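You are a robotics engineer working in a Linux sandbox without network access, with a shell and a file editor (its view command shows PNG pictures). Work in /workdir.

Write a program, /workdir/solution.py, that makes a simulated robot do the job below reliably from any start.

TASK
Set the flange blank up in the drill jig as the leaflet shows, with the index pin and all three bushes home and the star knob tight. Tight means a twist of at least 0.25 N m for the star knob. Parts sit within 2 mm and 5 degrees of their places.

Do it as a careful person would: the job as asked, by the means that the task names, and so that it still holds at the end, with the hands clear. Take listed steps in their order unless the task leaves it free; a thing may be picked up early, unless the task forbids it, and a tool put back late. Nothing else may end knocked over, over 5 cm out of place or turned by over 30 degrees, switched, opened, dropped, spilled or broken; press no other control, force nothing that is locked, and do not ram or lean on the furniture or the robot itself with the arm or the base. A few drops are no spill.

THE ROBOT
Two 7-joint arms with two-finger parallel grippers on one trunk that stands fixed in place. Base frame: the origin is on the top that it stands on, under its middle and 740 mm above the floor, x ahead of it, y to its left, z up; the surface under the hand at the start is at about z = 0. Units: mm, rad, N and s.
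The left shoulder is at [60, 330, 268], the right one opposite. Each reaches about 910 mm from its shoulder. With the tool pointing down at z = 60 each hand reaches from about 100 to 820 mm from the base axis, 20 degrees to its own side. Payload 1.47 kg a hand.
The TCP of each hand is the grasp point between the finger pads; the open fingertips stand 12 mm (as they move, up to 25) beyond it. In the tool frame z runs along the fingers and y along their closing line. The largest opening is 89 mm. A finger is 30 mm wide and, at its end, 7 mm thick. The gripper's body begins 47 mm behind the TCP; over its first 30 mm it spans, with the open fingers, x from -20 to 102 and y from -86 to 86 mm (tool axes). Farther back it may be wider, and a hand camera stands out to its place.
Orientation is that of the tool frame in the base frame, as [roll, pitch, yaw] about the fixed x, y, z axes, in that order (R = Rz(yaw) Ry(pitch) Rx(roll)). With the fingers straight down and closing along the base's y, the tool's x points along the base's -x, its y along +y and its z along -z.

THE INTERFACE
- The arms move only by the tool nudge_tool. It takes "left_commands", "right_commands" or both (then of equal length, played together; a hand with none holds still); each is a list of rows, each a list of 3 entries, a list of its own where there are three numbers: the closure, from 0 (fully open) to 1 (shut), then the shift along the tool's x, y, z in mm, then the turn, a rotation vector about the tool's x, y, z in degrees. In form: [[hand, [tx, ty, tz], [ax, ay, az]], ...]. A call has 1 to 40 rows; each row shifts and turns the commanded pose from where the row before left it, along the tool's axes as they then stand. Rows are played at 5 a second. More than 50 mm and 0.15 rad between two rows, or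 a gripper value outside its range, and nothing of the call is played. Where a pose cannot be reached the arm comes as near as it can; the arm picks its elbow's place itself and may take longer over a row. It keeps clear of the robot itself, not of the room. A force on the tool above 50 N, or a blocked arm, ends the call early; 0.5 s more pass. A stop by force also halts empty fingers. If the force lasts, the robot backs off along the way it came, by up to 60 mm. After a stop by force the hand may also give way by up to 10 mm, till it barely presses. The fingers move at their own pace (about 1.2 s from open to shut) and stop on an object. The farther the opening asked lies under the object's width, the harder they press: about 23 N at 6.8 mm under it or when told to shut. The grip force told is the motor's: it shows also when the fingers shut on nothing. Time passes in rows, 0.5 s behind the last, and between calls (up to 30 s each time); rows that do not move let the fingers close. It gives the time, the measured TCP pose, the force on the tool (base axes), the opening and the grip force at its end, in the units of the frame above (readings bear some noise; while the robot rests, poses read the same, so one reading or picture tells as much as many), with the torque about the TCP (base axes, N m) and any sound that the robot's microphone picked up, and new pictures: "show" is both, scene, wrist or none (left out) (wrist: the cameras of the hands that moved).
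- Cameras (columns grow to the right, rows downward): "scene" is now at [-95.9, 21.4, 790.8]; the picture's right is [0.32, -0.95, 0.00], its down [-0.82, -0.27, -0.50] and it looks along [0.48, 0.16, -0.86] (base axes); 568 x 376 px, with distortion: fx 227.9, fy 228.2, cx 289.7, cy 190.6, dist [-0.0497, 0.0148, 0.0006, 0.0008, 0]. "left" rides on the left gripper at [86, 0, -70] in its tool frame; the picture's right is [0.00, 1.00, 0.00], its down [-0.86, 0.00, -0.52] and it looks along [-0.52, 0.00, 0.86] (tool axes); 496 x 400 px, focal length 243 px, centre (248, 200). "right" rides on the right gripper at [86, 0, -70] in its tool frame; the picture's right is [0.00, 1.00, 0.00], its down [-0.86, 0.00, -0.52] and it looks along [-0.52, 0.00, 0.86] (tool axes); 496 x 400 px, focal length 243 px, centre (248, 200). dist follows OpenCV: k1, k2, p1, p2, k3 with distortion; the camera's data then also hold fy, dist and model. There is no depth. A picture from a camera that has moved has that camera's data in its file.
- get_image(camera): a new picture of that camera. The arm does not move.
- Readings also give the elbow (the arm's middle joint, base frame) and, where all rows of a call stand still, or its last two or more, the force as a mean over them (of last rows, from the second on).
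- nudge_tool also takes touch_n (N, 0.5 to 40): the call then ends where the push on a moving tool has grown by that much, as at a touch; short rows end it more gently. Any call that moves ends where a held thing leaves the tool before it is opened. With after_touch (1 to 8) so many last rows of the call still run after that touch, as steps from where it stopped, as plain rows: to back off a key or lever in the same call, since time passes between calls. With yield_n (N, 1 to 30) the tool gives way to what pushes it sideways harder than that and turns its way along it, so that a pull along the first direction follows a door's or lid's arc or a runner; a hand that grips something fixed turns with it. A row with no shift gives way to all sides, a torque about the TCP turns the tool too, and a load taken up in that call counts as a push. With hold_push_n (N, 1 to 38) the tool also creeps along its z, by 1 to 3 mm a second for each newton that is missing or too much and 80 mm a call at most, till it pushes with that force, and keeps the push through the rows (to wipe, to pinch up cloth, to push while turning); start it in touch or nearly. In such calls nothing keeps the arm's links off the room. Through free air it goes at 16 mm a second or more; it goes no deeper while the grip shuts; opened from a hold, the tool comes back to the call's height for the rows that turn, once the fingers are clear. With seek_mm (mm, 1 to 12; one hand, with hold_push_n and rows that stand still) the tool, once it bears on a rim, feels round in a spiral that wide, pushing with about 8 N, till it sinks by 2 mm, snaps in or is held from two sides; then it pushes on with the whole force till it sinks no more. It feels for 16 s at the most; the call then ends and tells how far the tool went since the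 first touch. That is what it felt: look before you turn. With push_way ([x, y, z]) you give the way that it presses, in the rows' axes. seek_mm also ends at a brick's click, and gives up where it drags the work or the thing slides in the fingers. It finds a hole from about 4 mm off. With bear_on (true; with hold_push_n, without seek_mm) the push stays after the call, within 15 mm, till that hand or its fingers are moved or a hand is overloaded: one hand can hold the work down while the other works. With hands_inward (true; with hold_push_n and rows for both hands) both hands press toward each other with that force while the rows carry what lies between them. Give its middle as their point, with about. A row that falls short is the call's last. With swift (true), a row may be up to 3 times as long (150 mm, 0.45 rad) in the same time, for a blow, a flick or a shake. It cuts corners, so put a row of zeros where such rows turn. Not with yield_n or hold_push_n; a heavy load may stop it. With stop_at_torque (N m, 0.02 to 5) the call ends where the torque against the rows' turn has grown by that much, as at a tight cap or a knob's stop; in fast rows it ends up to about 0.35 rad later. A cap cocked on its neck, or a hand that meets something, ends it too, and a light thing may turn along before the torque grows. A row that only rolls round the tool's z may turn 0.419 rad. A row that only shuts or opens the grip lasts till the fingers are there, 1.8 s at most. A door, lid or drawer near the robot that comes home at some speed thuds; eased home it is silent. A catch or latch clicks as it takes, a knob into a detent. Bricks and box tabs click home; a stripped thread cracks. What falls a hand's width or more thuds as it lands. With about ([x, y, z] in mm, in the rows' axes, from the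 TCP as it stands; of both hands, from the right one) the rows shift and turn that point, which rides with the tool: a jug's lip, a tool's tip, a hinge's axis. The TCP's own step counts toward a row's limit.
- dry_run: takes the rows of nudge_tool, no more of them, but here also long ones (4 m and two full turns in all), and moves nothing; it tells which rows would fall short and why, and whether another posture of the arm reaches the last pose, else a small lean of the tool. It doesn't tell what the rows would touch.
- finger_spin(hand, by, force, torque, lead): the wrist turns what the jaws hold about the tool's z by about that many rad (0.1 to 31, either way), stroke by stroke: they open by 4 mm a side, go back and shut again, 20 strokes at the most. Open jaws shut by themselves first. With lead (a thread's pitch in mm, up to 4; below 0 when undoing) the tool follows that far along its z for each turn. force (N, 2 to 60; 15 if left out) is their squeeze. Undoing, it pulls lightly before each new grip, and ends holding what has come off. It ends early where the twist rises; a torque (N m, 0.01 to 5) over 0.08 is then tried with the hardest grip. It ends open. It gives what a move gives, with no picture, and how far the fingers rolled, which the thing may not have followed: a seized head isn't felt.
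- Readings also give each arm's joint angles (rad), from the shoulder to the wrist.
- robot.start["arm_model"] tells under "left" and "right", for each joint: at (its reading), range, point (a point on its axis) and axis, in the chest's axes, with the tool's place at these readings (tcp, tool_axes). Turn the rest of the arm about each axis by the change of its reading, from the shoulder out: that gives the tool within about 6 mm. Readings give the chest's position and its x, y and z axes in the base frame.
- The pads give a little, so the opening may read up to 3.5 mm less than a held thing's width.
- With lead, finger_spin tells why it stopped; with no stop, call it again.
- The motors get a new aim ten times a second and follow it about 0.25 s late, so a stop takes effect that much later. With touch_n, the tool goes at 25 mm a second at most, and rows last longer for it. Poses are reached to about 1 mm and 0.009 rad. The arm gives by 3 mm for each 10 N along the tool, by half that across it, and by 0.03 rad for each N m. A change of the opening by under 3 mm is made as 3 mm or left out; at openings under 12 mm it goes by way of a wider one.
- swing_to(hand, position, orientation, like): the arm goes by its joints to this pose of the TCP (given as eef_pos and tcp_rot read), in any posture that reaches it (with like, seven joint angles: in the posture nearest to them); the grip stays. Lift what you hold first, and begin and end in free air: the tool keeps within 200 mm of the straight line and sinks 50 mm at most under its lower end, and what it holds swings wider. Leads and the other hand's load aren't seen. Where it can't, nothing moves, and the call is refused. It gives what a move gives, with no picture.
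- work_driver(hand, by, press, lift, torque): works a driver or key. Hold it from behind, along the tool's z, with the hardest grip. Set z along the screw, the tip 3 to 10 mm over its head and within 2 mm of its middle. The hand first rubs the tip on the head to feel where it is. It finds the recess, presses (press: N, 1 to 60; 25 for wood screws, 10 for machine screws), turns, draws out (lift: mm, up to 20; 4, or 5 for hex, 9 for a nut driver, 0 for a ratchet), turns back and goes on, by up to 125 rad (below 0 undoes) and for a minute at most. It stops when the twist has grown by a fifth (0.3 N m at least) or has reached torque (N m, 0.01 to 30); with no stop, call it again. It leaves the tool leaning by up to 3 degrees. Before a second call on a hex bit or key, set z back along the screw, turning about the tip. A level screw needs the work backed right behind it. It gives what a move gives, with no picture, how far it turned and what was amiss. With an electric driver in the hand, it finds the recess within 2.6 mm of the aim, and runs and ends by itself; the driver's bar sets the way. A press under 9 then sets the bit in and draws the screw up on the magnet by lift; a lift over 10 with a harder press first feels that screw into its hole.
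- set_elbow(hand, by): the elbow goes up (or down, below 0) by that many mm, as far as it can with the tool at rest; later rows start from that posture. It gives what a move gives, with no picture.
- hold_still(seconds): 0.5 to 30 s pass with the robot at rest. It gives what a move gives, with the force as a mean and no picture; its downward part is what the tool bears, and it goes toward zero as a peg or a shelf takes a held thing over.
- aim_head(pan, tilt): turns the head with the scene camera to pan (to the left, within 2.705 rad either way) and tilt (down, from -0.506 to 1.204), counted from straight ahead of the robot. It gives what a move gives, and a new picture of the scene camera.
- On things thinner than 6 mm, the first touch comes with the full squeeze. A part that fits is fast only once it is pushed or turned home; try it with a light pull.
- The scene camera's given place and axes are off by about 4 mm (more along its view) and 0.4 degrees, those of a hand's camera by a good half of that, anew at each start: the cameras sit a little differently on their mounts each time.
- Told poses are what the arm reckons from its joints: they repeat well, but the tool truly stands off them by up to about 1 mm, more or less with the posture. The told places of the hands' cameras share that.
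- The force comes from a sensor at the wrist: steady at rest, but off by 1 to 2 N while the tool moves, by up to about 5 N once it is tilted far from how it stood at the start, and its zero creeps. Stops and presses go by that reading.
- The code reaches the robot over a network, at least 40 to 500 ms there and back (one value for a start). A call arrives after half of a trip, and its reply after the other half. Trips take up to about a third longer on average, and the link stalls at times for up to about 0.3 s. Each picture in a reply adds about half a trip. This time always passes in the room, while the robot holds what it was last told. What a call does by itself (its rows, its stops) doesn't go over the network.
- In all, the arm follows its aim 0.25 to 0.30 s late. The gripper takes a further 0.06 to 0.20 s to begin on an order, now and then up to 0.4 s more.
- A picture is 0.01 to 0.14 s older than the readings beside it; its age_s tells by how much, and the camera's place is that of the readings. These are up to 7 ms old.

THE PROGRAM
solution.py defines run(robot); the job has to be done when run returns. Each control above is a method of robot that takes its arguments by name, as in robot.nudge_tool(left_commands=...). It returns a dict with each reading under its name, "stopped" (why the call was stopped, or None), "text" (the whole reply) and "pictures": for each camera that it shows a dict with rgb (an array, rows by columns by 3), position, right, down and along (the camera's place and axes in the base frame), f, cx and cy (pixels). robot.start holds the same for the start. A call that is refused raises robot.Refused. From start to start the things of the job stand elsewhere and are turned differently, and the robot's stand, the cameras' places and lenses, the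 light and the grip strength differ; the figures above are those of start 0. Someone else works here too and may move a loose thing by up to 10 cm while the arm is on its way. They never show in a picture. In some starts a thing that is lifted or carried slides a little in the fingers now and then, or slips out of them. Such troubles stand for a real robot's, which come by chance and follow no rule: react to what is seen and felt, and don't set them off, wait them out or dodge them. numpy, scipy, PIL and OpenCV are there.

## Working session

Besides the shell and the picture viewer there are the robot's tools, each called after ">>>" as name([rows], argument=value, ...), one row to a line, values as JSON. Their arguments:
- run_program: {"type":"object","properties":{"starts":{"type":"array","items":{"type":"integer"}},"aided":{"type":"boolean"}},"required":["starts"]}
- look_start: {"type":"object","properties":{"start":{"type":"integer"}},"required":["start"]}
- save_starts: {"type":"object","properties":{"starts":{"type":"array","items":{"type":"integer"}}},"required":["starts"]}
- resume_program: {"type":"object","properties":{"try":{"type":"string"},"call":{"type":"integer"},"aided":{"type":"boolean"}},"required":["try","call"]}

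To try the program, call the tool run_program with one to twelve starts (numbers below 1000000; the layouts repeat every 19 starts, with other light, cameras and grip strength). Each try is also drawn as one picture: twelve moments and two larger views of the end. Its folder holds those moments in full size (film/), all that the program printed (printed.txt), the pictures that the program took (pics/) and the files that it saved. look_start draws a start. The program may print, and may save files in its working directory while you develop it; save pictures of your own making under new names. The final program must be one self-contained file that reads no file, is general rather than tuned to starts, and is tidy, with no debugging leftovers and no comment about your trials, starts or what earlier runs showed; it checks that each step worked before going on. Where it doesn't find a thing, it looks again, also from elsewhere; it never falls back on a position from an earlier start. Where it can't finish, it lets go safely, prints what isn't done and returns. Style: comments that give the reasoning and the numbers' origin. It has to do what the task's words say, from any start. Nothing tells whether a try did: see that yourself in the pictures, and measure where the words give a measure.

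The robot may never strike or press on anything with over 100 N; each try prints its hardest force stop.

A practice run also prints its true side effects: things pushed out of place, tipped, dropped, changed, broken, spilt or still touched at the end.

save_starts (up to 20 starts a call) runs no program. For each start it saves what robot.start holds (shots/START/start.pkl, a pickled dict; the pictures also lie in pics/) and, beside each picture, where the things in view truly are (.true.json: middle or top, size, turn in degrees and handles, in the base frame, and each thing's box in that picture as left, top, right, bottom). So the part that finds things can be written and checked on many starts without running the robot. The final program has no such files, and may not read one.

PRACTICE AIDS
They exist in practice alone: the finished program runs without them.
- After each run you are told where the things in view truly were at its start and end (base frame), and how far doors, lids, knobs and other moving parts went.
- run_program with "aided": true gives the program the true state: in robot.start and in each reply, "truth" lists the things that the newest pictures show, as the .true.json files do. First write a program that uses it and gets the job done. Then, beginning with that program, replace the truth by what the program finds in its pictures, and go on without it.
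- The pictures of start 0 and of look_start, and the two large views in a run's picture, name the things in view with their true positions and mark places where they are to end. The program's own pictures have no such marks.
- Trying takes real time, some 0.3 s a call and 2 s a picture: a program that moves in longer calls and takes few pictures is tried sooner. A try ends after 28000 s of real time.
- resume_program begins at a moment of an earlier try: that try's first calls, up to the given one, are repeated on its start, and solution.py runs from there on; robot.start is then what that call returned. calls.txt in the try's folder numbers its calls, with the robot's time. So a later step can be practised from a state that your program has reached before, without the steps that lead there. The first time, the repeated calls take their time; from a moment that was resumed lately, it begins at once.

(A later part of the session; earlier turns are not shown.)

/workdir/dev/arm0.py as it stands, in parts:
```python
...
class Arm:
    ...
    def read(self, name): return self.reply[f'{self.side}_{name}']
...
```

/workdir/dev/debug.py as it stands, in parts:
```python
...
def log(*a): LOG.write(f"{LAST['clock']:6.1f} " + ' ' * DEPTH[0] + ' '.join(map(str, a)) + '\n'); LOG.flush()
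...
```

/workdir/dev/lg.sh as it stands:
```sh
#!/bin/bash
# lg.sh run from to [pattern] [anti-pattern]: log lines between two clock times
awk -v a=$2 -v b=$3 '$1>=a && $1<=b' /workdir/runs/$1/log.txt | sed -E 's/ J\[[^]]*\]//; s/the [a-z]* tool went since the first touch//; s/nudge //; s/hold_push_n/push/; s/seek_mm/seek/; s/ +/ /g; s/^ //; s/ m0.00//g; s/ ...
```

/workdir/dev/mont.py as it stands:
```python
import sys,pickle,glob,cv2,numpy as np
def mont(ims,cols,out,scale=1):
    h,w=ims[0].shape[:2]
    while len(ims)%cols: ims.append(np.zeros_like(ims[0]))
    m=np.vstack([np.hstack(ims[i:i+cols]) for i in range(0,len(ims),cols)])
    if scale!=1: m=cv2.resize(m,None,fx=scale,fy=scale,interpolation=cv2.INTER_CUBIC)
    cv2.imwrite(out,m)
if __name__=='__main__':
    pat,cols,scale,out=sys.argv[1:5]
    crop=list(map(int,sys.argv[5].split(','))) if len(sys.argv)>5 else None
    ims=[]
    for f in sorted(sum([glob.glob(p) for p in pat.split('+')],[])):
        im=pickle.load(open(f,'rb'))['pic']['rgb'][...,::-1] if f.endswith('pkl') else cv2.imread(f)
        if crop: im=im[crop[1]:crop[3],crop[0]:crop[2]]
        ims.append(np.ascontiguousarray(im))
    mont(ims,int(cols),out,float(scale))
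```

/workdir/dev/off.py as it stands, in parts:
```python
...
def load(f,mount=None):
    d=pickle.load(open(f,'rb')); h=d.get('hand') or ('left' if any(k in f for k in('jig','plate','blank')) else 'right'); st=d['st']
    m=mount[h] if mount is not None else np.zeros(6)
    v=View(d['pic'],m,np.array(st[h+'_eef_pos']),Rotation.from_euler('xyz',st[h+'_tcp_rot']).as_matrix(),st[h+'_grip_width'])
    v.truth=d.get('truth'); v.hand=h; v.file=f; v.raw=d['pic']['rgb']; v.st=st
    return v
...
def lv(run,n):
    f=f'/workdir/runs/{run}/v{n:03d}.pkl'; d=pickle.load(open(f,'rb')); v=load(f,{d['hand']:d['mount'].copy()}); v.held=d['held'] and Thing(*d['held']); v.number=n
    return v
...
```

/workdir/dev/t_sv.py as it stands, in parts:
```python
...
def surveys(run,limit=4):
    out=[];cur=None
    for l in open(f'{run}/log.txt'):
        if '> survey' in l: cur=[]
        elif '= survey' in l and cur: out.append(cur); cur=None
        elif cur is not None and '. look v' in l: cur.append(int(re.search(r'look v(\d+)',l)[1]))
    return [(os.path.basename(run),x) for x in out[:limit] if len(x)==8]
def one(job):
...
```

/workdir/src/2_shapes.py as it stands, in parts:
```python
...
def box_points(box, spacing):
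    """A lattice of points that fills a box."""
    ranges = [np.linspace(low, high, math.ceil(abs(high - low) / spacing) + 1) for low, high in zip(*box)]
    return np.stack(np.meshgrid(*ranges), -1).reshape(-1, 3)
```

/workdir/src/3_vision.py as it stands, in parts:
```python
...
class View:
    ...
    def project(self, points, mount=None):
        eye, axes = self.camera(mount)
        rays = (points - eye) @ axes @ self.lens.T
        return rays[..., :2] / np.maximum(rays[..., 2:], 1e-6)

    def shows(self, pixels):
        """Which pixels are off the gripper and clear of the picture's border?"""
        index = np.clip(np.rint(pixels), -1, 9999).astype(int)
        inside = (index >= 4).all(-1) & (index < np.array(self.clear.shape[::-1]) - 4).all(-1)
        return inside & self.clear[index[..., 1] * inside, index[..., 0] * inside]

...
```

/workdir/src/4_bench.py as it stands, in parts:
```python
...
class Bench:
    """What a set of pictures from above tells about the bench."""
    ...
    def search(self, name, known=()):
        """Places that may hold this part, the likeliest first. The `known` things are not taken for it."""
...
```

>>> run_program(starts=[248,249,250,251,252,253,254,255,256,257,258,259])

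```text
start 248: the program ran to its end; ended at 487 s after 205 calls; force stops 0; side effects: none; picture: runs/048_start248/film.png
truly, at the start (base frame, mm): flange blank middle [208.0, 255.0, 15.0], turned 5.0 degrees; jig plate middle [363.0, 263.0, 13.0], turned -92.0 degrees; drill bush middle [462.0, 166.0, 12.0], turned 35.0 degrees; drill bush middle [272.0, -169.0, 12.0], turned 178.0 degrees; index pin middle [464.0, 6.0, 22.0], turned -34.0 degrees; star knob middle [520.0, -222.0, 14.0], turned -19.0 degrees; bush block middle [410.0, -170.0, 11.0], turned -90.0 degrees; flange jig leaflet middle [627.0, 102.0, 133.0], turned -91.0 degrees
truly, at the end (base frame, mm): flange blank middle [340.0, 100.0, 41.0], turned -1.0 degrees; jig plate middle [340.0, 83.0, 49.0], turned -90.0 degrees; drill bush middle [340.0, 139.0, 48.0], turned 35.0 degrees; drill bush middle [373.0, 80.0, 48.0], turned 148.0 degrees; index pin middle [340.0, 26.0, 44.0], turned -48.0 degrees; clamp washer middle [340.0, 100.0, 66.0], turned 80.0 degrees
The jig is set up and the star knob is tight.
clock 486.7

start 249: the program ran to its end; ended at 543 s after 239 calls; force stops 0; side effects: none; picture: runs/048_start249/film.png
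truly, at the start (base frame, mm): flange blank middle [483.0, 303.0, 15.0], turned 93.0 degrees; jig plate middle [439.0, 103.0, 13.0], turned -79.0 degrees; drill bush middle [598.0, -333.0, 12.0], turned -132.0 degrees; drill bush middle [466.0, -160.0, 12.0], turned 113.0 degrees; drill bush middle [471.0, -110.0, 12.0], turned 54.0 degrees; index pin middle [213.0, -402.0, 22.0], turned -141.0 degrees; clamp washer middle [330.0, -323.0, 5.0], turned 155.0 degrees; star knob middle [247.0, -145.0, 14.0], turned -83.0 degrees; bush block middle [460.0, -320.0, 11.0], turned -90.0 degrees; flange jig leaflet middle [653.0, -16.0, 133.0], turned -94.0 degrees
truly, at the end (base frame, mm): flange blank middle [390.0, -50.0, 41.0], turned 45.0 degrees; jig plate middle [390.0, -67.0, 49.0], turned -90.0 degrees; drill bush middle [390.0, -11.0, 48.0], turned -178.0 degrees; drill bush middle [424.0, -70.0, 48.0], turned 24.0 degrees; drill bush middle [356.0, -70.0, 48.0], turned 83.0 degrees; index pin middle [390.0, -124.0, 44.0], turned -71.0 degrees; clamp washer middle [391.0, -50.0, 67.0], turned -159.0 degrees; star knob middle [390.0, -50.0, 85.0], turned -115.0 degrees
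The jig is set up and the star knob is tight.
clock 543.1

start 250: the program ran to its end; ended at 526 s after 201 calls; force stops 0; side effects: none; picture: runs/048_start250/film.png
truly, at the start (base frame, mm): flange blank middle [244.0, 172.0, 15.0], turned 121.0 degrees; jig plate middle [392.0, 365.0, 13.0], turned 111.0 degrees; drill bush middle [311.0, -47.0, 12.0], turned -56.0 degrees; drill bush middle [285.0, -109.0, 12.0], turned 124.0 degrees; drill bush middle [479.0, 44.0, 12.0], turned 148.0 degrees; index pin middle [414.0, -83.0, 22.0], turned -179.0 degrees; clamp washer middle [260.0, -168.0, 5.0], turned -107.0 degrees; star knob middle [561.0, -253.0, 14.0], turned 21.0 degrees; bush block middle [460.0, -220.0, 11.0], turned -90.0 degrees; flange jig leaflet middle [670.0, 52.0, 133.0], turned -92.0 degrees
truly, at the end (base frame, mm): flange blank middle [390.0, 50.0, 41.0], turned 121.0 degrees; jig plate middle [390.0, 33.0, 49.0], turned -90.0 degrees; drill bush middle [356.0, 30.0, 48.0], turned 51.0 degrees; drill bush middle [390.0, 89.0, 48.0], turned -122.0 degrees; index pin middle [390.0, -24.0, 44.0], turned -164.0 degrees; clamp washer middle [390.0, 50.0, 67.0], turned -92.0 degrees; star knob middle [390.0, 50.0, 85.0], turned -167.0 degrees
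The jig is set up and the star knob is tight.
clock 526.1

start 251: the program ran to its end; ended at 1514 s after 679 calls; force stops 0; side effects: none; picture: runs/048_start251/film.png
truly, at the start (base frame, mm): flange blank middle [228.0, 294.0, 15.0], turned -88.0 degrees; jig plate middle [292.0, 522.0, 13.0], turned -155.0 degrees; drill bush middle [131.0, 110.0, 12.0], turned -163.0 degrees; drill bush middle [432.0, 152.0, 12.0], turned 168.0 degrees; drill bush middle [429.0, -233.0, 12.0], turned 74.0 degrees; index pin middle [171.0, -103.0, 22.0], turned 2.0 degrees; clamp washer middle [417.0, 44.0, 5.0], turned -12.0 degrees; star knob middle [112.0, -18.0, 14.0], turned -62.0 degrees; bush block middle [360.0, -120.0, 11.0], turned -90.0 degrees; flange jig leaflet middle [576.0, 130.0, 133.0], turned -89.0 degrees
truly, at the end (base frame, mm): flange blank middle [290.0, 150.0, 41.0], turned -105.0 degrees; jig plate middle [290.0, 134.0, 49.0], turned -90.0 degrees; drill bush middle [290.0, 189.0, 48.0], turned -148.0 degrees; drill bush middle [324.0, 130.0, 48.0], turned -57.0 degrees; drill bush middle [560.0, -241.0, 10.0], turned 55.0 degrees; index pin middle [290.0, 76.0, 44.0], turned 31.0 degrees; clamp washer middle [417.0, 44.0, 5.0], turned -12.0 degrees; star knob middle [112.0, -18.0, 14.0], turned -62.0 degrees; chip brush middle [588.0, 625.0, 6.0], turned -72.0 degrees
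Setback: the drill bush was not found.
Setback: no hand can get at the drill bush.
Setback: the drill bush was not found.
Setback: the drill bush was not found.
Setback: the drill bush was not found.
Setback: no hand can get at the drill bush.
Setback: the drill bush was not found.
Setback: the drill bush was not found.
Setback: the drill bush was not found.
Setback: the drill bush does not stand as it did.
Setback: the drill bush is not where it was.
Setback: the drill bush was not found.
Setback: the drill bush was not found.
Setback: the drill bush was not found.
Setback: the drill bush was not found.
Setback: the drill bush was not found.
Setback: no hand can get at the drill bush.
Setback: the drill bush was not found.
Setback: the drill bush was not found.
Setback: the drill bush was not found.
Not done: the drill bush is not fitted.
Not done: the clamp washer is not fitted.
Not done: the star knob is not fitted.
Not done: the star knob is not tight.
clock 1513.8

start 252: the program ran to its end; ended at 662 s after 284 calls; force stops 0; side effects: none; picture: runs/048_start252/film.png
truly, at the start (base frame, mm): flange blank middle [192.0, 288.0, 15.0], turned -46.0 degrees; jig plate middle [465.0, 530.0, 13.0], turned 118.0 degrees; drill bush middle [308.0, -43.0, 12.0], turned 53.0 degrees; drill bush middle [145.0, 174.0, 12.0], turned 76.0 degrees; drill bush middle [257.0, 2.0, 12.0], turned 23.0 degrees; index pin middle [210.0, 12.0, 22.0], turned 90.0 degrees; clamp washer middle [305.0, 65.0, 5.0], turned -24.0 degrees; star knob middle [319.0, -210.0, 14.0], turned 12.0 degrees; bush block middle [410.0, -70.0, 11.0], turned -90.0 degrees; flange jig leaflet middle [593.0, 130.0, 133.0], turned -98.0 degrees
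truly, at the end (base frame, mm): jig plate middle [340.0, 184.0, 49.0], turned -90.0 degrees; drill bush middle [340.0, 239.0, 48.0], turned 128.0 degrees; drill bush middle [306.0, 181.0, 48.0], turned -153.0 degrees; drill bush middle [374.0, 181.0, 48.0], turned -172.0 degrees; index pin middle [340.0, 126.0, 44.0], turned 118.0 degrees; clamp washer middle [340.0, 200.0, 66.0], turned -8.0 degrees; star knob middle [340.0, 200.0, 85.0], turned 117.0 degrees
Setback: the star knob has not caught the thread.
Setback: the star knob does not go in.
The jig is set up and the star knob is tight.
clock 662.2

start 253: the program ran to its end; ended at 917 s after 406 calls; force stops 0; side effects: none; picture: runs/048_start253/film.png
truly, at the start (base frame, mm): flange blank middle [212.0, 231.0, 15.0], turned 19.0 degrees; jig plate middle [409.0, 77.0, 13.0], turned -34.0 degrees; drill bush middle [489.0, -70.0, 12.0], turned -23.0 degrees; drill bush middle [276.0, -173.0, 12.0], turned 51.0 degrees; drill bush middle [531.0, -198.0, 12.0], turned -104.0 degrees; index pin middle [364.0, -203.0, 22.0], turned 67.0 degrees; clamp washer middle [243.0, 29.0, 5.0], turned -45.0 degrees; star knob middle [133.0, -236.0, 14.0], turned 169.0 degrees; flange jig leaflet middle [669.0, -17.0, 133.0], turned -87.0 degrees; bush block middle [460.0, -320.0, 11.0], turned -90.0 degrees
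truly, at the end (base frame, mm): flange blank middle [390.0, -50.0, 41.0], turned 11.0 degrees; jig plate middle [390.0, -66.0, 49.0], turned -90.0 degrees; drill bush middle [423.0, -69.0, 48.0], turned 127.0 degrees; drill bush middle [389.0, -11.0, 48.0], turned -38.0 degrees; drill bush middle [356.0, -70.0, 48.0], turned 117.0 degrees; index pin middle [390.0, -124.0, 44.0], turned 76.0 degrees; clamp washer middle [391.0, -50.0, 66.0], turned 157.0 degrees; star knob middle [390.0, -50.0, 85.0], turned -117.0 degrees
Setback: the drill bush slipped out of the fingers.
Setback: the drill bush slipped out of the fingers.
Setback: the drill bush slipped out of the fingers.
Setback: the clamp washer slipped out of the fingers.
The jig is set up and the star knob is tight.
clock 917.1

start 254: the program ran to its end; ended at 599 s after 258 calls; force stops 0; side effects: none; picture: runs/048_start254/film.png
truly, at the start (base frame, mm): flange blank middle [195.0, 187.0, 15.0], turned -134.0 degrees; jig plate middle [403.0, 257.0, 13.0], turned 70.0 degrees; drill bush middle [501.0, -159.0, 12.0], turned -74.0 degrees; drill bush middle [471.0, -308.0, 12.0], turned 58.0 degrees; drill bush middle [279.0, -174.0, 12.0], turned -176.0 degrees; index pin middle [334.0, -79.0, 22.0], turned 155.0 degrees; clamp washer middle [445.0, 52.0, 5.0], turned 26.0 degrees; star knob middle [237.0, -109.0, 14.0], turned -10.0 degrees; bush block middle [410.0, -220.0, 11.0], turned -90.0 degrees; flange jig leaflet middle [611.0, 113.0, 133.0], turned -89.0 degrees
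truly, at the end (base frame, mm): jig plate middle [340.0, 33.0, 49.0], turned -90.0 degrees; drill bush middle [341.0, 89.0, 48.0], turned 121.0 degrees; drill bush middle [374.0, 30.0, 48.0], turned 27.0 degrees; drill bush middle [307.0, 30.0, 48.0], turned 124.0 degrees; index pin middle [340.0, -24.0, 44.0], turned 152.0 degrees; clamp washer middle [341.0, 50.0, 66.0], turned 11.0 degrees; star knob middle [340.0, 50.0, 85.0], turned -149.0 degrees
Setback: the flange blank slipped out of the fingers.
Setback: the flange blank does not stand as it did.
The jig is set up and the star knob is tight.
clock 599.3

start 255: the program ran to its end; ended at 652 s after 249 calls; force stops 0; side effects: none; picture: runs/048_start255/film.png
truly, at the start (base frame, mm): flange blank middle [437.0, 318.0, 15.0], turned 34.0 degrees; jig plate middle [261.0, 502.0, 13.0], turned 178.0 degrees; drill bush middle [418.0, 142.0, 12.0], turned -143.0 degrees; drill bush middle [195.0, -107.0, 12.0], turned -167.0 degrees; drill bush middle [187.0, 204.0, 12.0], turned 60.0 degrees; index pin middle [498.0, 162.0, 22.0], turned -46.0 degrees; clamp washer middle [332.0, -159.0, 5.0], turned 99.0 degrees; star knob middle [288.0, -76.0, 14.0], turned 153.0 degrees; bush block middle [410.0, -70.0, 11.0], turned -90.0 degrees; flange jig leaflet middle [629.0, 200.0, 133.0], turned -90.0 degrees; chip brush middle [638.0, 675.0, 6.0], turned -72.0 degrees
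truly, at the end (base frame, mm): flange blank middle [340.0, 200.0, 41.0], turned 3.0 degrees; jig plate middle [340.0, 183.0, 49.0], turned -90.0 degrees; drill bush middle [340.0, 239.0, 48.0], turned -69.0 degrees; drill bush middle [373.0, 180.0, 48.0], turned 143.0 degrees; drill bush middle [306.0, 180.0, 48.0], turned 104.0 degrees; index pin middle [340.0, 126.0, 44.0], turned -56.0 degrees; clamp washer middle [340.0, 201.0, 66.0], turned 129.0 degrees; star knob middle [340.0, 200.0, 85.0], turned -99.0 degrees
Setback: the drill bush does not stand as it did.
The jig is set up and the star knob is tight.
clock 651.8

start 256: the program ran to its end; ended at 636 s after 272 calls; force stops 0; side effects: none; picture: runs/048_start256/film.png
truly, at the start (base frame, mm): flange blank middle [118.0, 189.0, 15.0], turned 175.0 degrees; jig plate middle [378.0, 471.0, 13.0], turned -43.0 degrees; drill bush middle [271.0, 21.0, 12.0], turned 178.0 degrees; drill bush middle [525.0, -173.0, 12.0], turned 110.0 degrees; index pin middle [296.0, -189.0, 22.0], turned 157.0 degrees; clamp washer middle [395.0, 67.0, 5.0], turned 50.0 degrees; star knob middle [253.0, -37.0, 14.0], turned 142.0 degrees; bush block middle [360.0, -120.0, 11.0], turned -90.0 degrees; flange jig leaflet middle [569.0, 126.0, 133.0], turned -90.0 degrees
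truly, at the end (base frame, mm): jig plate middle [290.0, 134.0, 49.0], turned -90.0 degrees; drill bush middle [324.0, 130.0, 48.0], turned -122.0 degrees; drill bush middle [257.0, 131.0, 48.0], turned 95.0 degrees; drill bush middle [291.0, 189.0, 48.0], turned -142.0 degrees; index pin middle [290.0, 76.0, 44.0], turned -176.0 degrees; clamp washer middle [291.0, 150.0, 66.0], turned 53.0 degrees; star knob middle [290.0, 150.0, 85.0], turned -34.0 degrees; chip brush middle [588.0, 625.0, 6.0], turned -72.0 degrees
Setback: the flange blank does not go in.
Setback: the jig plate slipped out of the fingers.
The jig is set up and the star knob is tight.
clock 635.6

start 257: the program ran to its end; ended at 520 s after 225 calls; force stops 0; side effects: none; picture: runs/048_start257/film.png
truly, at the start (base frame, mm): flange blank middle [131.0, 95.0, 15.0], turned -140.0 degrees; jig plate middle [229.0, 407.0, 13.0], turned 120.0 degrees; drill bush middle [379.0, 57.0, 12.0], turned -128.0 degrees; drill bush middle [266.0, -205.0, 12.0], turned -52.0 degrees; drill bush middle [292.0, -61.0, 12.0], turned -47.0 degrees; index pin middle [285.0, -162.0, 22.0], turned 60.0 degrees; clamp washer middle [368.0, 234.0, 5.0], turned 152.0 degrees; star knob middle [90.0, -204.0, 14.0], turned 147.0 degrees; bush block middle [360.0, -170.0, 11.0], turned -90.0 degrees; flange jig leaflet middle [581.0, 41.0, 133.0], turned -89.0 degrees
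truly, at the end (base frame, mm): jig plate middle [290.0, 84.0, 49.0], turned -90.0 degrees; drill bush middle [256.0, 81.0, 48.0], turned -98.0 degrees; drill bush middle [324.0, 81.0, 48.0], turned -141.0 degrees; drill bush middle [290.0, 139.0, 48.0], turned -108.0 degrees; index pin middle [290.0, 26.0, 44.0], turned 80.0 degrees; clamp washer middle [291.0, 100.0, 66.0], turned 123.0 degrees; star knob middle [290.0, 100.0, 85.0], turned -99.0 degrees; chip brush middle [588.0, 575.0, 6.0], turned -72.0 degrees
The jig is set up and the star knob is tight.
clock 520.2

start 258: the program ran to its end; ended at 777 s after 348 calls; force stops 1, the hardest at 50 N; side effects: none; picture: runs/048_start258/film.png
truly, at the start (base frame, mm): flange blank middle [274.0, 479.0, 15.0], turned -41.0 degrees; jig plate middle [433.0, 437.0, 13.0], turned -90.0 degrees; drill bush middle [494.0, -90.0, 12.0], turned -36.0 degrees; drill bush middle [482.0, 108.0, 12.0], turned 27.0 degrees; drill bush middle [211.0, 140.0, 12.0], turned -107.0 degrees; index pin middle [270.0, 1.0, 31.0], turned 145.0 degrees; clamp washer middle [267.0, 10.0, 5.0], turned -71.0 degrees; star knob middle [247.0, 281.0, 14.0], turned -111.0 degrees; bush block middle [410.0, -70.0, 11.0], turned -90.0 degrees; flange jig leaflet middle [622.0, 210.0, 133.0], turned -91.0 degrees
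truly, at the end (base frame, mm): jig plate middle [340.0, 184.0, 49.0], turned -91.0 degrees; drill bush middle [374.0, 180.0, 48.0], turned -53.0 degrees; drill bush middle [341.0, 239.0, 48.0], turned -82.0 degrees; drill bush middle [306.0, 181.0, 48.0], turned 81.0 degrees; index pin middle [340.0, 126.0, 44.0], turned 161.0 degrees; clamp washer middle [340.0, 200.0, 66.0], turned -79.0 degrees; star knob middle [340.0, 200.0, 85.0], turned 173.0 degrees
Setback: the jig plate slipped out of the fingers.
Setback: the drill bush slipped out of the fingers.
Setback: the drill bush slipped out of the fingers.
The jig is set up and the star knob is tight.
clock 776.8

start 259: the program ran to its end; ended at 542 s after 203 calls; force stops 0; side effects: none; picture: runs/048_start259/film.png
truly, at the start (base frame, mm): flange blank middle [298.0, 191.0, 15.0], turned 10.0 degrees; jig plate middle [456.0, 239.0, 13.0], turned 90.0 degrees; drill bush middle [311.0, -136.0, 12.0], turned 9.0 degrees; drill bush middle [479.0, -408.0, 12.0], turned 73.0 degrees; drill bush middle [373.0, -193.0, 12.0], turned 151.0 degrees; index pin middle [325.0, -237.0, 22.0], turned -147.0 degrees; clamp washer middle [290.0, -27.0, 5.0], turned -37.0 degrees; star knob middle [484.0, -42.0, 14.0], turned -162.0 degrees; flange jig leaflet middle [679.0, 50.0, 133.0], turned -90.0 degrees; bush block middle [460.0, -220.0, 11.0], turned -90.0 degrees
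truly, at the end (base frame, mm): flange blank middle [390.0, 50.0, 41.0], turned -6.0 degrees; jig plate middle [390.0, 34.0, 49.0], turned -89.0 degrees; drill bush middle [389.0, 89.0, 48.0], turned 84.0 degrees; drill bush middle [356.0, 30.0, 48.0], turned -74.0 degrees; index pin middle [390.0, -24.0, 44.0], turned -114.0 degrees; clamp washer middle [390.0, 50.0, 67.0], turned -37.0 degrees; star knob middle [390.0, 50.0, 85.0], turned 13.0 degrees
The jig is set up and the star knob is tight.
clock 541.6
```

```bash
cd /workdir; W=260 N=70 dev/lg.sh 048_start251 0 800 '> |= |!!|askew' 'vote|check|fit |insert|= fetch' 
```

```text
6.2 > fetch flange blank
6.2 > survey 
41.8 = survey (<jig [291.4 152.5 0.0] y-90.0 m0.46>)<blank [228.7 295.3 0.0] m0.93> <plate [304.9 530.9 0.0] y-150.0 m0.90> <pin [171.4 -102.0 0.0] m0.67> <bush [132.4 111.2 0.0] m0.68> <bush [431.9 154.4 0.0] m0.29> <washer [419.1 45.0 0.0] m0.57> <knob [113.
50.9 = plan (L W(w36 p20 r20) P([228.9 294.7 40.9] y105 p20) 58) 
50.9 > calibrate L
68.9 = calibrate [0.72 -0.60 -2.63 0.07 -0.19 -0.12]<jig [289.2 150.7 0.0] y-89.7> 
68.9 = plan (L W(w36 p20 r20) P([229.2 295.5 40.9] y-150 p20) 58) 
75.1 = sight <blank [227.0 295.3 0.0] m0.94> 
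77.8 = sight <blank [227.4 295.2 0.0] m0.99> 
77.8 > pick L <blank [227.4 295.2 0.0] m0.99> W(w36 p20 r20)
82.9 > set_down L
92.3 = plan (L W(w36 p0 rNone) P([320.0 320.0 37.2] y-135 p0) 58) 
95.4 = sight <blank [320.0 321.7 0.0] m0.94> 
98.1 = sight <blank [320.0 321.1 0.0] m1.00> 
98.1 > pick L <blank [320.0 321.1 0.0] m1.00> W(w36 p0 rNone)
119.1 > fetch jig plate
119.1 = plan (L W(w48 p0 rNone) P([304.9 530.9 37.4] y-135 p0) 70) 
124.7 = sight <plate [304.9 530.9 0.0] y-150.0 m0.86> 
127.5 = sight <plate [305.5 530.7 0.0] y-154.2 m0.87> 
127.5 > pick L <plate [305.5 530.7 0.0] y-154.2 m0.87> W(w48 p0 rNone)
150.7 > fetch index pin
150.7 = plan (L W(w17.5 p0 rNone) P([171.4 -102.0 53.5] y-105 p0) 39.50) 
156.0 = sight <pin [169.8 -102.8 0.0] m0.69> 
158.8 = sight <pin [169.8 -102.7 0.0] m1.00> 
158.8 > pick L <pin [169.8 -102.7 0.0] m1.00> W(w17.5 p0 rNone)
179.5 > fetch drill bush
179.5 = plan (L W(w20 p0 rNone) P([132.9 113.1 38.0] y-105 p0) 42) 
185.0 = sight <bush [130.3 111.9 0.0] m0.63> 
187.8 = sight <bush [130.4 110.7 0.0] m0.93> 
187.8 > pick L <bush [130.4 110.7 0.0] m0.93> W(w20 p0 rNone)
207.2 > fetch drill bush
207.2 = plan (L W(w20 p0 rNone) P([430.0 153.9 38.0] y15 p0) 42) 
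216.8 = sight <bush [431.9 153.0 0.0] m0.66> 
219.5 = sight <bush [432.6 153.7 0.0] m0.93> 
219.5 > pick L <bush [432.6 153.7 0.0] m0.93> W(w20 p0 rNone)
246.3 > fetch drill bush
246.3 > survey 
288.9 = survey (<jig [289.7 151.2 0.0] y-89.7>)<washer [417.6 45.8 0.0] m0.60> <knob [113.0 -16.3 0.0] m0.94> cpu2.2
288.9 > examine drill bush [289.7 151.2 0.0]
318.3 askew (v44 v45 v46 v47) <bush [244.1 303.2 59.0] y-153.9 t64.0 m-0.21> mid [234.8 298.7 64.0] lean-154 floor53 
318.3 !! fetch the drill bush was not found
318.3 > fetch drill bush
318.3 > survey 
362.6 = survey (<jig [289.7 151.2 0.0] y-89.7>)<bush [19.6 112.6 8.4] y104.0 t82.0 m0.47> <washer [416.8 45.8 0.0] m0.60> <knob [112.7 -18.0 0.0] m0.93> cpu2.2
362.6 !! fetch no hand can get at the drill bush
362.6 > fetch drill bush
362.6 > examine drill bush [16.8 123.6 10.0]
380.0 !! fetch the drill bush was not found
380.0 > fetch drill bush
380.0 > survey 
425.3 = survey (<jig [289.7 151.2 0.0] y-89.7>)<washer [417.6 45.0 0.0] m0.55> <knob [112.2 -17.2 0.0] m0.92> cpu1.9
425.3 > examine drill bush [289.7 151.2 0.0]
455.3 askew (v65 v66 v67 v68) <bush [229.3 289.7 75.8] y35.6 t112.9 m-0.21> mid [237.9 295.9 71.3] lean36 floor58 
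455.3 !! fetch the drill bush was not found
455.3 > fetch drill bush
455.3 > survey 
501.1 = survey (<jig [289.7 151.2 0.0] y-89.7>)<washer [417.6 45.0 0.0] m0.58> <knob [112.7 -17.2 0.0] m0.93> cpu2.1
501.1 > examine drill bush [289.7 151.2 0.0]
529.8 askew (v77 v78 v79 v80) <bush [233.8 294.9 55.7] y-3.9 t22.7 m-0.23> mid [237.9 296.6 66.3] lean22 floor53 
529.8 !! fetch the drill bush was not found
529.8 > fetch drill bush
529.8 > survey 
572.5 = survey (<jig [289.7 151.2 0.0] y-89.7>)<bush [613.5 -401.0 8.4] y-4.0 t82.0 m0.33> <washer [416.8 45.8 0.0] m0.62> <knob [112.7 -18.0 0.0] m0.93> cpu1.9
572.5 !! fetch no hand can get at the drill bush
572.5 > fetch drill bush
572.5 > examine drill bush [624.9 -401.8 10.0]
599.7 askew (v89 v90 v91 v92) <bush [626.3 -363.6 9.8] y-62.7 t88.7 m0.15> mid [631.6 -373.8 10.0] lean-63 floor0 
599.7 !! fetch the drill bush was not found
599.7 > fetch drill bush
599.7 > survey 
```

View /workdir/runs/048_start251/film.png

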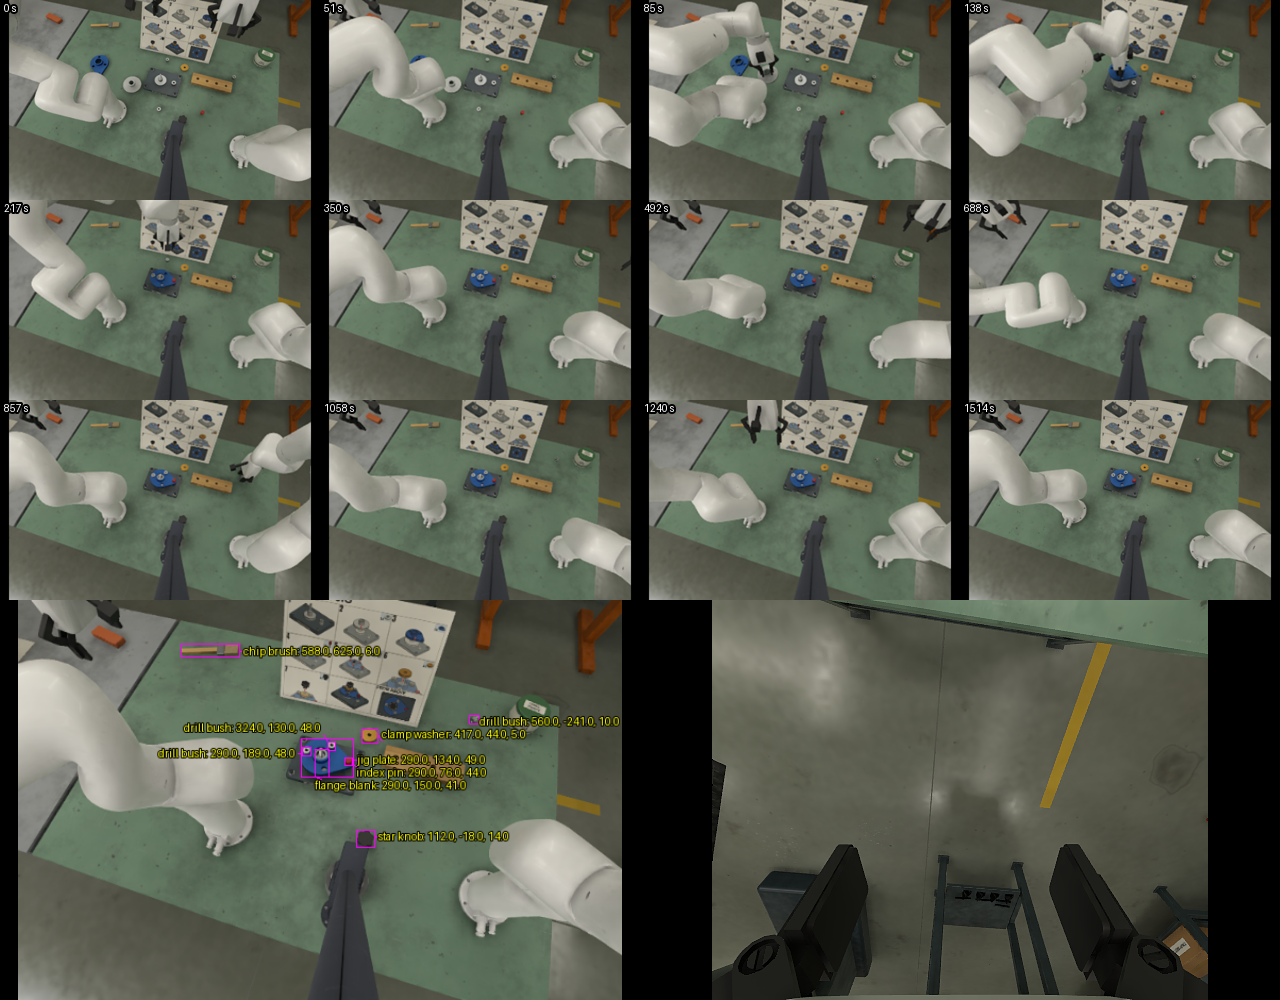

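```bash
cd /workdir; W=230 N=40 dev/lg.sh 048_start251 780 1100 '> |= |!!|askew|STOP' 'vote|check|fit |insert|= fetch|> fetch|> survey'; cat dev/t_sv.py
```

```text
796.0 = survey (<jig [289.7 151.2 0.0] y-89.7>)<bush [429.6 -233.1 0.0] m0.23> <washer [417.6 45.8 0.0] m0.59> <knob [112.7 -18.0 0.0] m0.92> cpu1.8
796.0 = plan (R W(w20 p0 rNone) P([427.7 -232.6 38.0] y-15 p0) 42) 
796.0 > calibrate R
813.4 = calibrate [-0.21 0.16 0.79 0.13 0.35 -0.41]<jig [290.3 150.3 0.0] y-89.7> 
813.4 = plan (R W(w20 p0 rNone) P([431.5 -233.6 38.0] y165 p0) 42) 
819.6 = sight <bush [429.6 -233.1 0.0] m0.68> 
822.3 !! sight the drill bush does not stand as it did
824.6 > examine drill bush [429.6 -233.1 11.5]
845.4 askew (v131 v132 v133 v134) <bush [454.1 -293.4 10.4] y109.1 t90.9 m0.37> mid [450.3 -282.5 10.2] lean109 floor0 
845.4 = examine <bush [454.1 -293.4 10.4] y109.1 t90.9 m0.37> cpu4.3
845.4 = plan (R W(w20 p0 r0) P([448.5 -277.3 27.0] y-71 p0) 42) 
853.8 > pick R <bush [454.1 -293.4 10.4] y109.1 t90.9 m0.37> W(w20 p0 r0)
858.9 > set_down R
866.3 . R 4 {touch_n: 3} [555.3 -237.0 26.9] w19.7 F[0.0 0.2 0.1] | STOP row 4 (right hand): the force on the tool changed by as much as was asked
869.1 = plan (R W(w20 p-56 r26) P([547.2 -231.0 28.5] y145 p-56) 42) 
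881.5 !! sight the drill bush is not where it was
924.2 = survey (<jig [290.3 150.3 0.0] y-89.7>)<washer [416.0 46.4 0.0] m0.58> <knob [112.2 -17.2 0.0] m0.91> cpu1.5
924.2 > examine drill bush [290.3 150.3 0.0]
952.2 askew (v144 v145 v146 v147) <bush [244.0 301.7 60.3] y-153.9 t64.0 m-0.24> mid [234.8 297.1 65.3] lean-154 floor54 
952.2 !! fetch the drill bush was not found
996.4 = survey (<jig [290.3 150.3 0.0] y-89.7>)<washer [417.6 44.2 0.0] m0.61> <knob [112.2 -18.0 0.0] m0.91> cpu1.5
996.4 > examine drill bush [290.3 150.3 0.0]
1025.7 askew (v156 v157 v158 v159) <bush [242.3 306.0 62.2] y-140.6 t69.0 m-0.21> mid [234.0 299.2 66.3] lean-141 floor56 
1025.7 !! fetch the drill bush was not found
1072.7 = survey (<jig [290.3 150.3 0.0] y-89.7>)<washer [416.8 45.0 0.0] m0.56> <knob [112.2 -18.0 0.0] m0.92> cpu1.7
1072.7 > examine drill bush [290.3 150.3 0.0]
1098.5 askew (v168 v169 v170 v171) <bush [243.3 304.7 61.8] y-144.2 t66.9 m-0.19> mid [234.8 298.5 66.3] lean-144 floor55 
1098.5 > examine drill bush [13.3 129.9 10.0]
exec(open('/workdir/dev/off.py').read())
import re,os
from multiprocessing import Pool
cv2.setNumThreads(1)
def surveys(run,limit=4):
    out=[];cur=None
    for l in open(f'{run}/log.txt'):
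        if '> survey' in l: cur=[]
        elif '= survey' in l and cur: out.append(cur); cur=None
        elif cur is not None and '. look v' in l: cur.append(int(re.search(r'look v(\d+)',l)[1]))
    return [(os.path.basename(run),x) for x in out[:limit] if len(x)==8]
def one(job):
    run,ns=job; vs=[lv(run,n) for n in ns]; T={}
    if not vs[0].truth: return ''
    for v in vs:
        for t in v.truth: 
            if not any(u['name']==t['name'] and apart(u['centre'],t['centre'])<8 for u in T.values()): T[len(T)]=t
    T=list(T.values()); b=Bench(vs,[np.array([60,330,0]),np.array([60,-330,0])]); m=re.search(r'survey +\(<jig \[(\S+) (\S+) \S+ y(\S+)',open(f'/workdir/runs/{run}/log.txt').read()); jig=Thing('jig',[float(m[1]),float(m[2]),0],turn('z',float(m[3])))
    jm=b.search('jig')[0].match if ns[0]==1 else 1
    seated=[t for t in T if t['name'] in SHAPES and apart(t['centre'],jig.at)<80 and t['centre'][2]>35]
    known=[jig]+([Thing('jig plate',jig.at+36*UP,jig.axes)] if any(t['name']=='jig plate' for t in seated) else []); out=[f'jig {jm:.2f}']*int(jm<.55)
    for name in dict.fromkeys(s.name for s in STEPS):
        true=[t for t in T if t['name']==name and t not in seated]
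        if not true: continue
        found=b.search(name,known); good=[];bad=[]
        for p in found:
            t=min(true,key=lambda t:apart(t['centre'],p.middle))
            if apart(t['centre'],p.middle)<(25 if name=='jig plate' else 10):
                good.append(p); known.append(p)
                if abs(t['tilt']-p.tilt)>30: out.append(f"STANCE {name.split()[-1]} {t['tilt']}/{p.tilt:.0f}")
                if t['tilt']>20: out.append(f"[t{t['tilt']} {p.match:.2f}]")
            else: bad.append(p)
        lo=min([p.match for p in good],default=-1); hi=max([p.match for p in bad],default=-1)
        if len(good)<len(true): out.append(f'MISS {name}')
        if lo<.4 or hi>lo-.3: out.append(f"{name.split()[-1]} {lo:.2f}"+(f">{hi:.2f}@{bad[0].middle[0]:.0f},{bad[0].middle[1]:.0f}" if hi>.15 else ''))
    return f'{run[4:]}/{ns[0]}: '+' '.join(out) if out else ''
if __name__=='__main__':
    jobs=[j for r in sorted(glob.glob('/workdir/runs/'+(sys.argv[1] if len(sys.argv)>1 else '01[6-9]*'))) if os.path.exists(r+'/log.txt') for j in surveys(r,1 if 'start55' in r else 8)]
    print(len(jobs),'surveys'); print(*[x for x in Pool(2).map(one,jobs) if x],sep='\n')
```

```bash
cd /workdir; cat dev/off.py; cat > /tmp/v251.py <<'EOF'
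exec(open('/workdir/dev/t_sv.py').read().split("def one(")[0])
run='048_start251'
_,ns=surveys('/workdir/runs/'+run)[0]; vs=[lv(run,n) for n in ns]
pal=np.array([[0,120,0],[255,255,255],[90,90,140],[0,0,0],[0,0,255],[255,0,0],[255,200,0],[160,100,40],[0,255,120],[255,0,255]],np.uint8)
b=Bench(vs,[np.array([60,330,0]),np.array([60,-330,0])])
def crop(v,p,r=22):
    u=np.rint(v.project(np.array(p,float))).astype(int); raw=pickle.load(open(f'/workdir/runs/{run}/v{v.number:03d}.pkl','rb'))['pic']['rgb']
    pad=lambda im:cv2.copyMakeBorder(im,600,600,600,600,0)[600+u[1]-r:600+u[1]+r,600+u[0]-r:600+u[0]+r]
    return np.vstack([cv2.resize(pad(x),(200,200),interpolation=cv2.INTER_NEAREST) for x in (raw,pal[v.labels])])
for v,n in zip(vs,ns): v.number=n
close=[lv(run,n) for n in (129,130)]; close[0].number=129; close[1].number=130
row1=np.hstack([crop(v,[429,-233,12]) for v in vs[4:]]+[crop(v,[429,-233,12],45) for v in close])
row2=np.hstack([crop(v,[432,152,12]) for v in vs[:4]]+[crop(v,[131,110,12]) for v in (vs[3],vs[7])])
cv2.imwrite('/tmp/a.png',np.vstack([row1,row2])[...,::-1])
for p in b.search('drill bush'): print(p.middle,p.tilt,p.match)
EOF
python3 /tmp/v251.py; grep -E "look v(12[5-9]|13[0-9])" runs/048_start251/log.txt | cut -c1-100
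```

```text
import sys,glob,pickle,time
sys.path.insert(0,'/workdir/dev')
for f in sorted(glob.glob('/workdir/src/[0-9]*.py')): exec(compile(open(f).read(),f,'exec'))
from mont import mont
def load(f,mount=None):
    d=pickle.load(open(f,'rb')); h=d.get('hand') or ('left' if any(k in f for k in('jig','plate','blank')) else 'right'); st=d['st']
    m=mount[h] if mount is not None else np.zeros(6)
    v=View(d['pic'],m,np.array(st[h+'_eef_pos']),Rotation.from_euler('xyz',st[h+'_tcp_rot']).as_matrix(),st[h+'_grip_width'])
    v.truth=d.get('truth'); v.hand=h; v.file=f; v.raw=d['pic']['rgb']; v.st=st
    return v
PAL=np.array([(60,140,60),(255,255,255),(130,110,100),(0,0,0),(255,60,0),(0,0,255),(0,220,255),(60,120,170),(0,255,0),(200,200,120)],np.uint8)
def labimg(v):
    im=PAL[v.labels].copy(); im[~v.clear]=(im[~v.clear]*.5+[120,0,120]).astype(np.uint8); return im
def overlay(v,things,centre,half=45,k=4):
    u=np.rint(v.project(np.array(centre,float))).astype(int); x0,y0=u-half
    im=cv2.warpAffine(v.raw[...,::-1],np.array([[k,0,(0.5-x0)*k-.5],[0,k,(0.5-y0)*k-.5]]),(2*half*k,2*half*k),flags=cv2.INTER_CUBIC)
    im=(255*(im/255.)**.75).astype(np.uint8)
    for t,mode in things:
        if mode=='edges':
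            loc,px,n,_=trace_edges(v,t,1.5,())
            for p in v.project(t.place(loc)): cv2.circle(im,(int((p[0]+.5-x0)*k),int((p[1]+.5-y0)*k)),1,(255,0,255),-1)
        else:
            for p in v.project(t.outline()): cv2.circle(im,(int((p[0]+.5-x0)*k),int((p[1]+.5-y0)*k)),1,(0,255,255),-1)
    return im
np.set_printoptions(suppress=True,precision=2,linewidth=200)
def lv(run,n):
    f=f'/workdir/runs/{run}/v{n:03d}.pkl'; d=pickle.load(open(f,'rb')); v=load(f,{d['hand']:d['mount'].copy()}); v.held=d['held'] and Thing(*d['held']); v.number=n
    return v
def true_thing(v,name,near):
    t=min([t for t in v.truth if t['name']==name],key=lambda t:apart(t['centre'],near)); h=SHAPES[name].height
    A=turn('z',t['yaw']); return Thing(name,np.array(t['centre'],float)-[0,0,h/2]-(16.5*A[:,0] if name=='jig plate' else 0),A)
[132.4 111.2  11.5] 0.0 0.6849238276481628
[431.9 154.4  11.5] 0.0 0.29321712255477905
[611.5  593.3    9.97] 82.0 -0.09866507351398468
[575.8  590.6    9.97] 82.0 -0.70476233959198
 801.0     . look v125 R P([288.8 151.1 230.7] y25 p-0)
 803.5     . look v126 R P([289.7 150.9 140.0] y24 p-0)
 808.5     . look v127 R P([289.7 151.2 139.8] y-66 p-0)
 813.4     . look v128 R P([289.7 150.9 140.2] y-156 p-0)
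 819.6    . look v129 R P([431.9 -232.6 150.4] y165 p-0)
 822.3    . look v130 R P([431.5 -235.1 65.8] y165 p-0)
 829.9     . look v131 R P([417.0 -260.0 149.8] y65 p-0)
 835.2     . look v132 R P([456.5 -245.7 149.7] y155 p0)
 840.3     . look v133 R P([443.3 -206.1 150.3] y-115 p-0)
 845.4     . look v134 R P([402.1 -220.3 150.2] y-26 p0)
 881.5    . look v135 R P([547.9 -231.0 149.6] y144 p-56)
 893.7     . look v136 L P([299.3 519.5 300.9] y53 p-25)
 896.8     . look v137 L P([497.8 529.1 315.6] y43 p-10)
 900.3     . look v138 L P([516.3 211.6 316.1] y9 p-10)
 903.6     . look v139 L P([318.9 200.0 300.0] y0 p-25)
```

View /tmp/a.png

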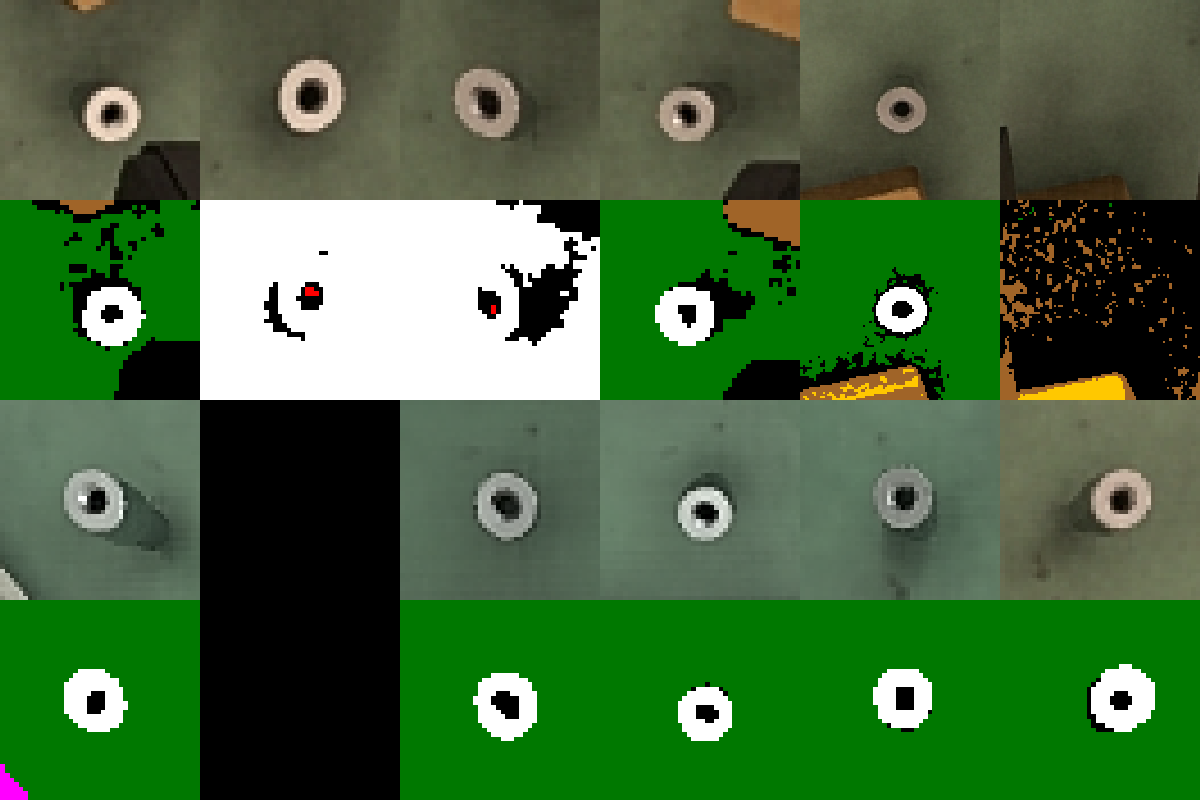

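```bash
cd /workdir; cat > dev/t_wb.py <<'EOF'
exec(open('/workdir/dev/t_sv.py').read().split("def one(")[0])
def sample_of(run,n):
    v=lv(run,n); rgb=cv2.GaussianBlur(v.raw.astype(np.float32),(0,0),.6)+1
    px=np.rint(v.project(box_points([[100,-420,0],[650,600,0]],8))).astype(int)
    return v.hand, rgb[tuple(px[v.shows(px)].T[::-1])]
def one(run):
    ns=sorted(int(f[-7:-4]) for f in glob.glob(f'/workdir/runs/{run}/v???.pkl'))[:60]
    return run,[(n,*sample_of(run,n)) for n in ns]
if __name__=='__main__':
    runs=[os.path.basename(r) for r in sorted(glob.glob('/workdir/runs/0*')) if os.path.exists(r+'/v020.pkl') and int(os.path.basename(r)[:3])>=16]
    seen={}; 
    for r in runs: seen.setdefault(r[4:],r)
    print(len(seen)); R=Pool(2).map(one,list(seen.values()),1); pickle.dump(R,open('/tmp/wb.pkl','wb'))
EOF
time python3 dev/t_wb.py; python3 - <<'EOF'
import pickle,numpy as np
import matplotlib; matplotlib.use('Agg'); import matplotlib.pyplot as plt
R=pickle.load(open('/tmp/wb.pkl','rb'))
ch=lambda s:np.c_[np.log(s[:,1]/s[:,0]),np.log(s[:,1]/s[:,2])]
fig,ax=plt.subplots(2,3,figsize=(15,9)); ax=ax.ravel(); P=[]
for run,vs in R:
    for h in('left','right'):
        f=[s for n,hh,s in vs if hh==h]
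        if f: P.append((*np.median(ch(f[0]),0),run,h))
ax[0].plot([p[0] for p in P],[p[1] for p in P],'.'); ax[0].axvline(.077); ax[0].axhline(.077); ax[0].set_xlabel('g/r')
print(sorted([(round(min(p[:2]),3),p[2],p[3]) for p in P])[:12])
run,vs=[r for r in R if r[0]=='048_start251'][0]
for a,n in zip(ax[1:],(5,6,7,8,1)):
    s=[s for m,hh,s in vs if m==n][0]; c=ch(s); a.scatter(c[:,0],c[:,1],c=np.clip(s/200,0,1),s=4); a.set_xlim(-.3,.5); a.set_ylim(-.2,.6); a.axvline(.077); a.set_title(str(n))
plt.tight_layout(); plt.savefig('/tmp/a.png',dpi=75)
EOF
```

```text
116
real	2m44.784s
user	3m0.558s
sys	0m57.332s
Traceback (most recent call last):
  File "<stdin>", line 2, in <module>
ModuleNotFoundError: No module named 'matplotlib'
```

View /tmp/a.png

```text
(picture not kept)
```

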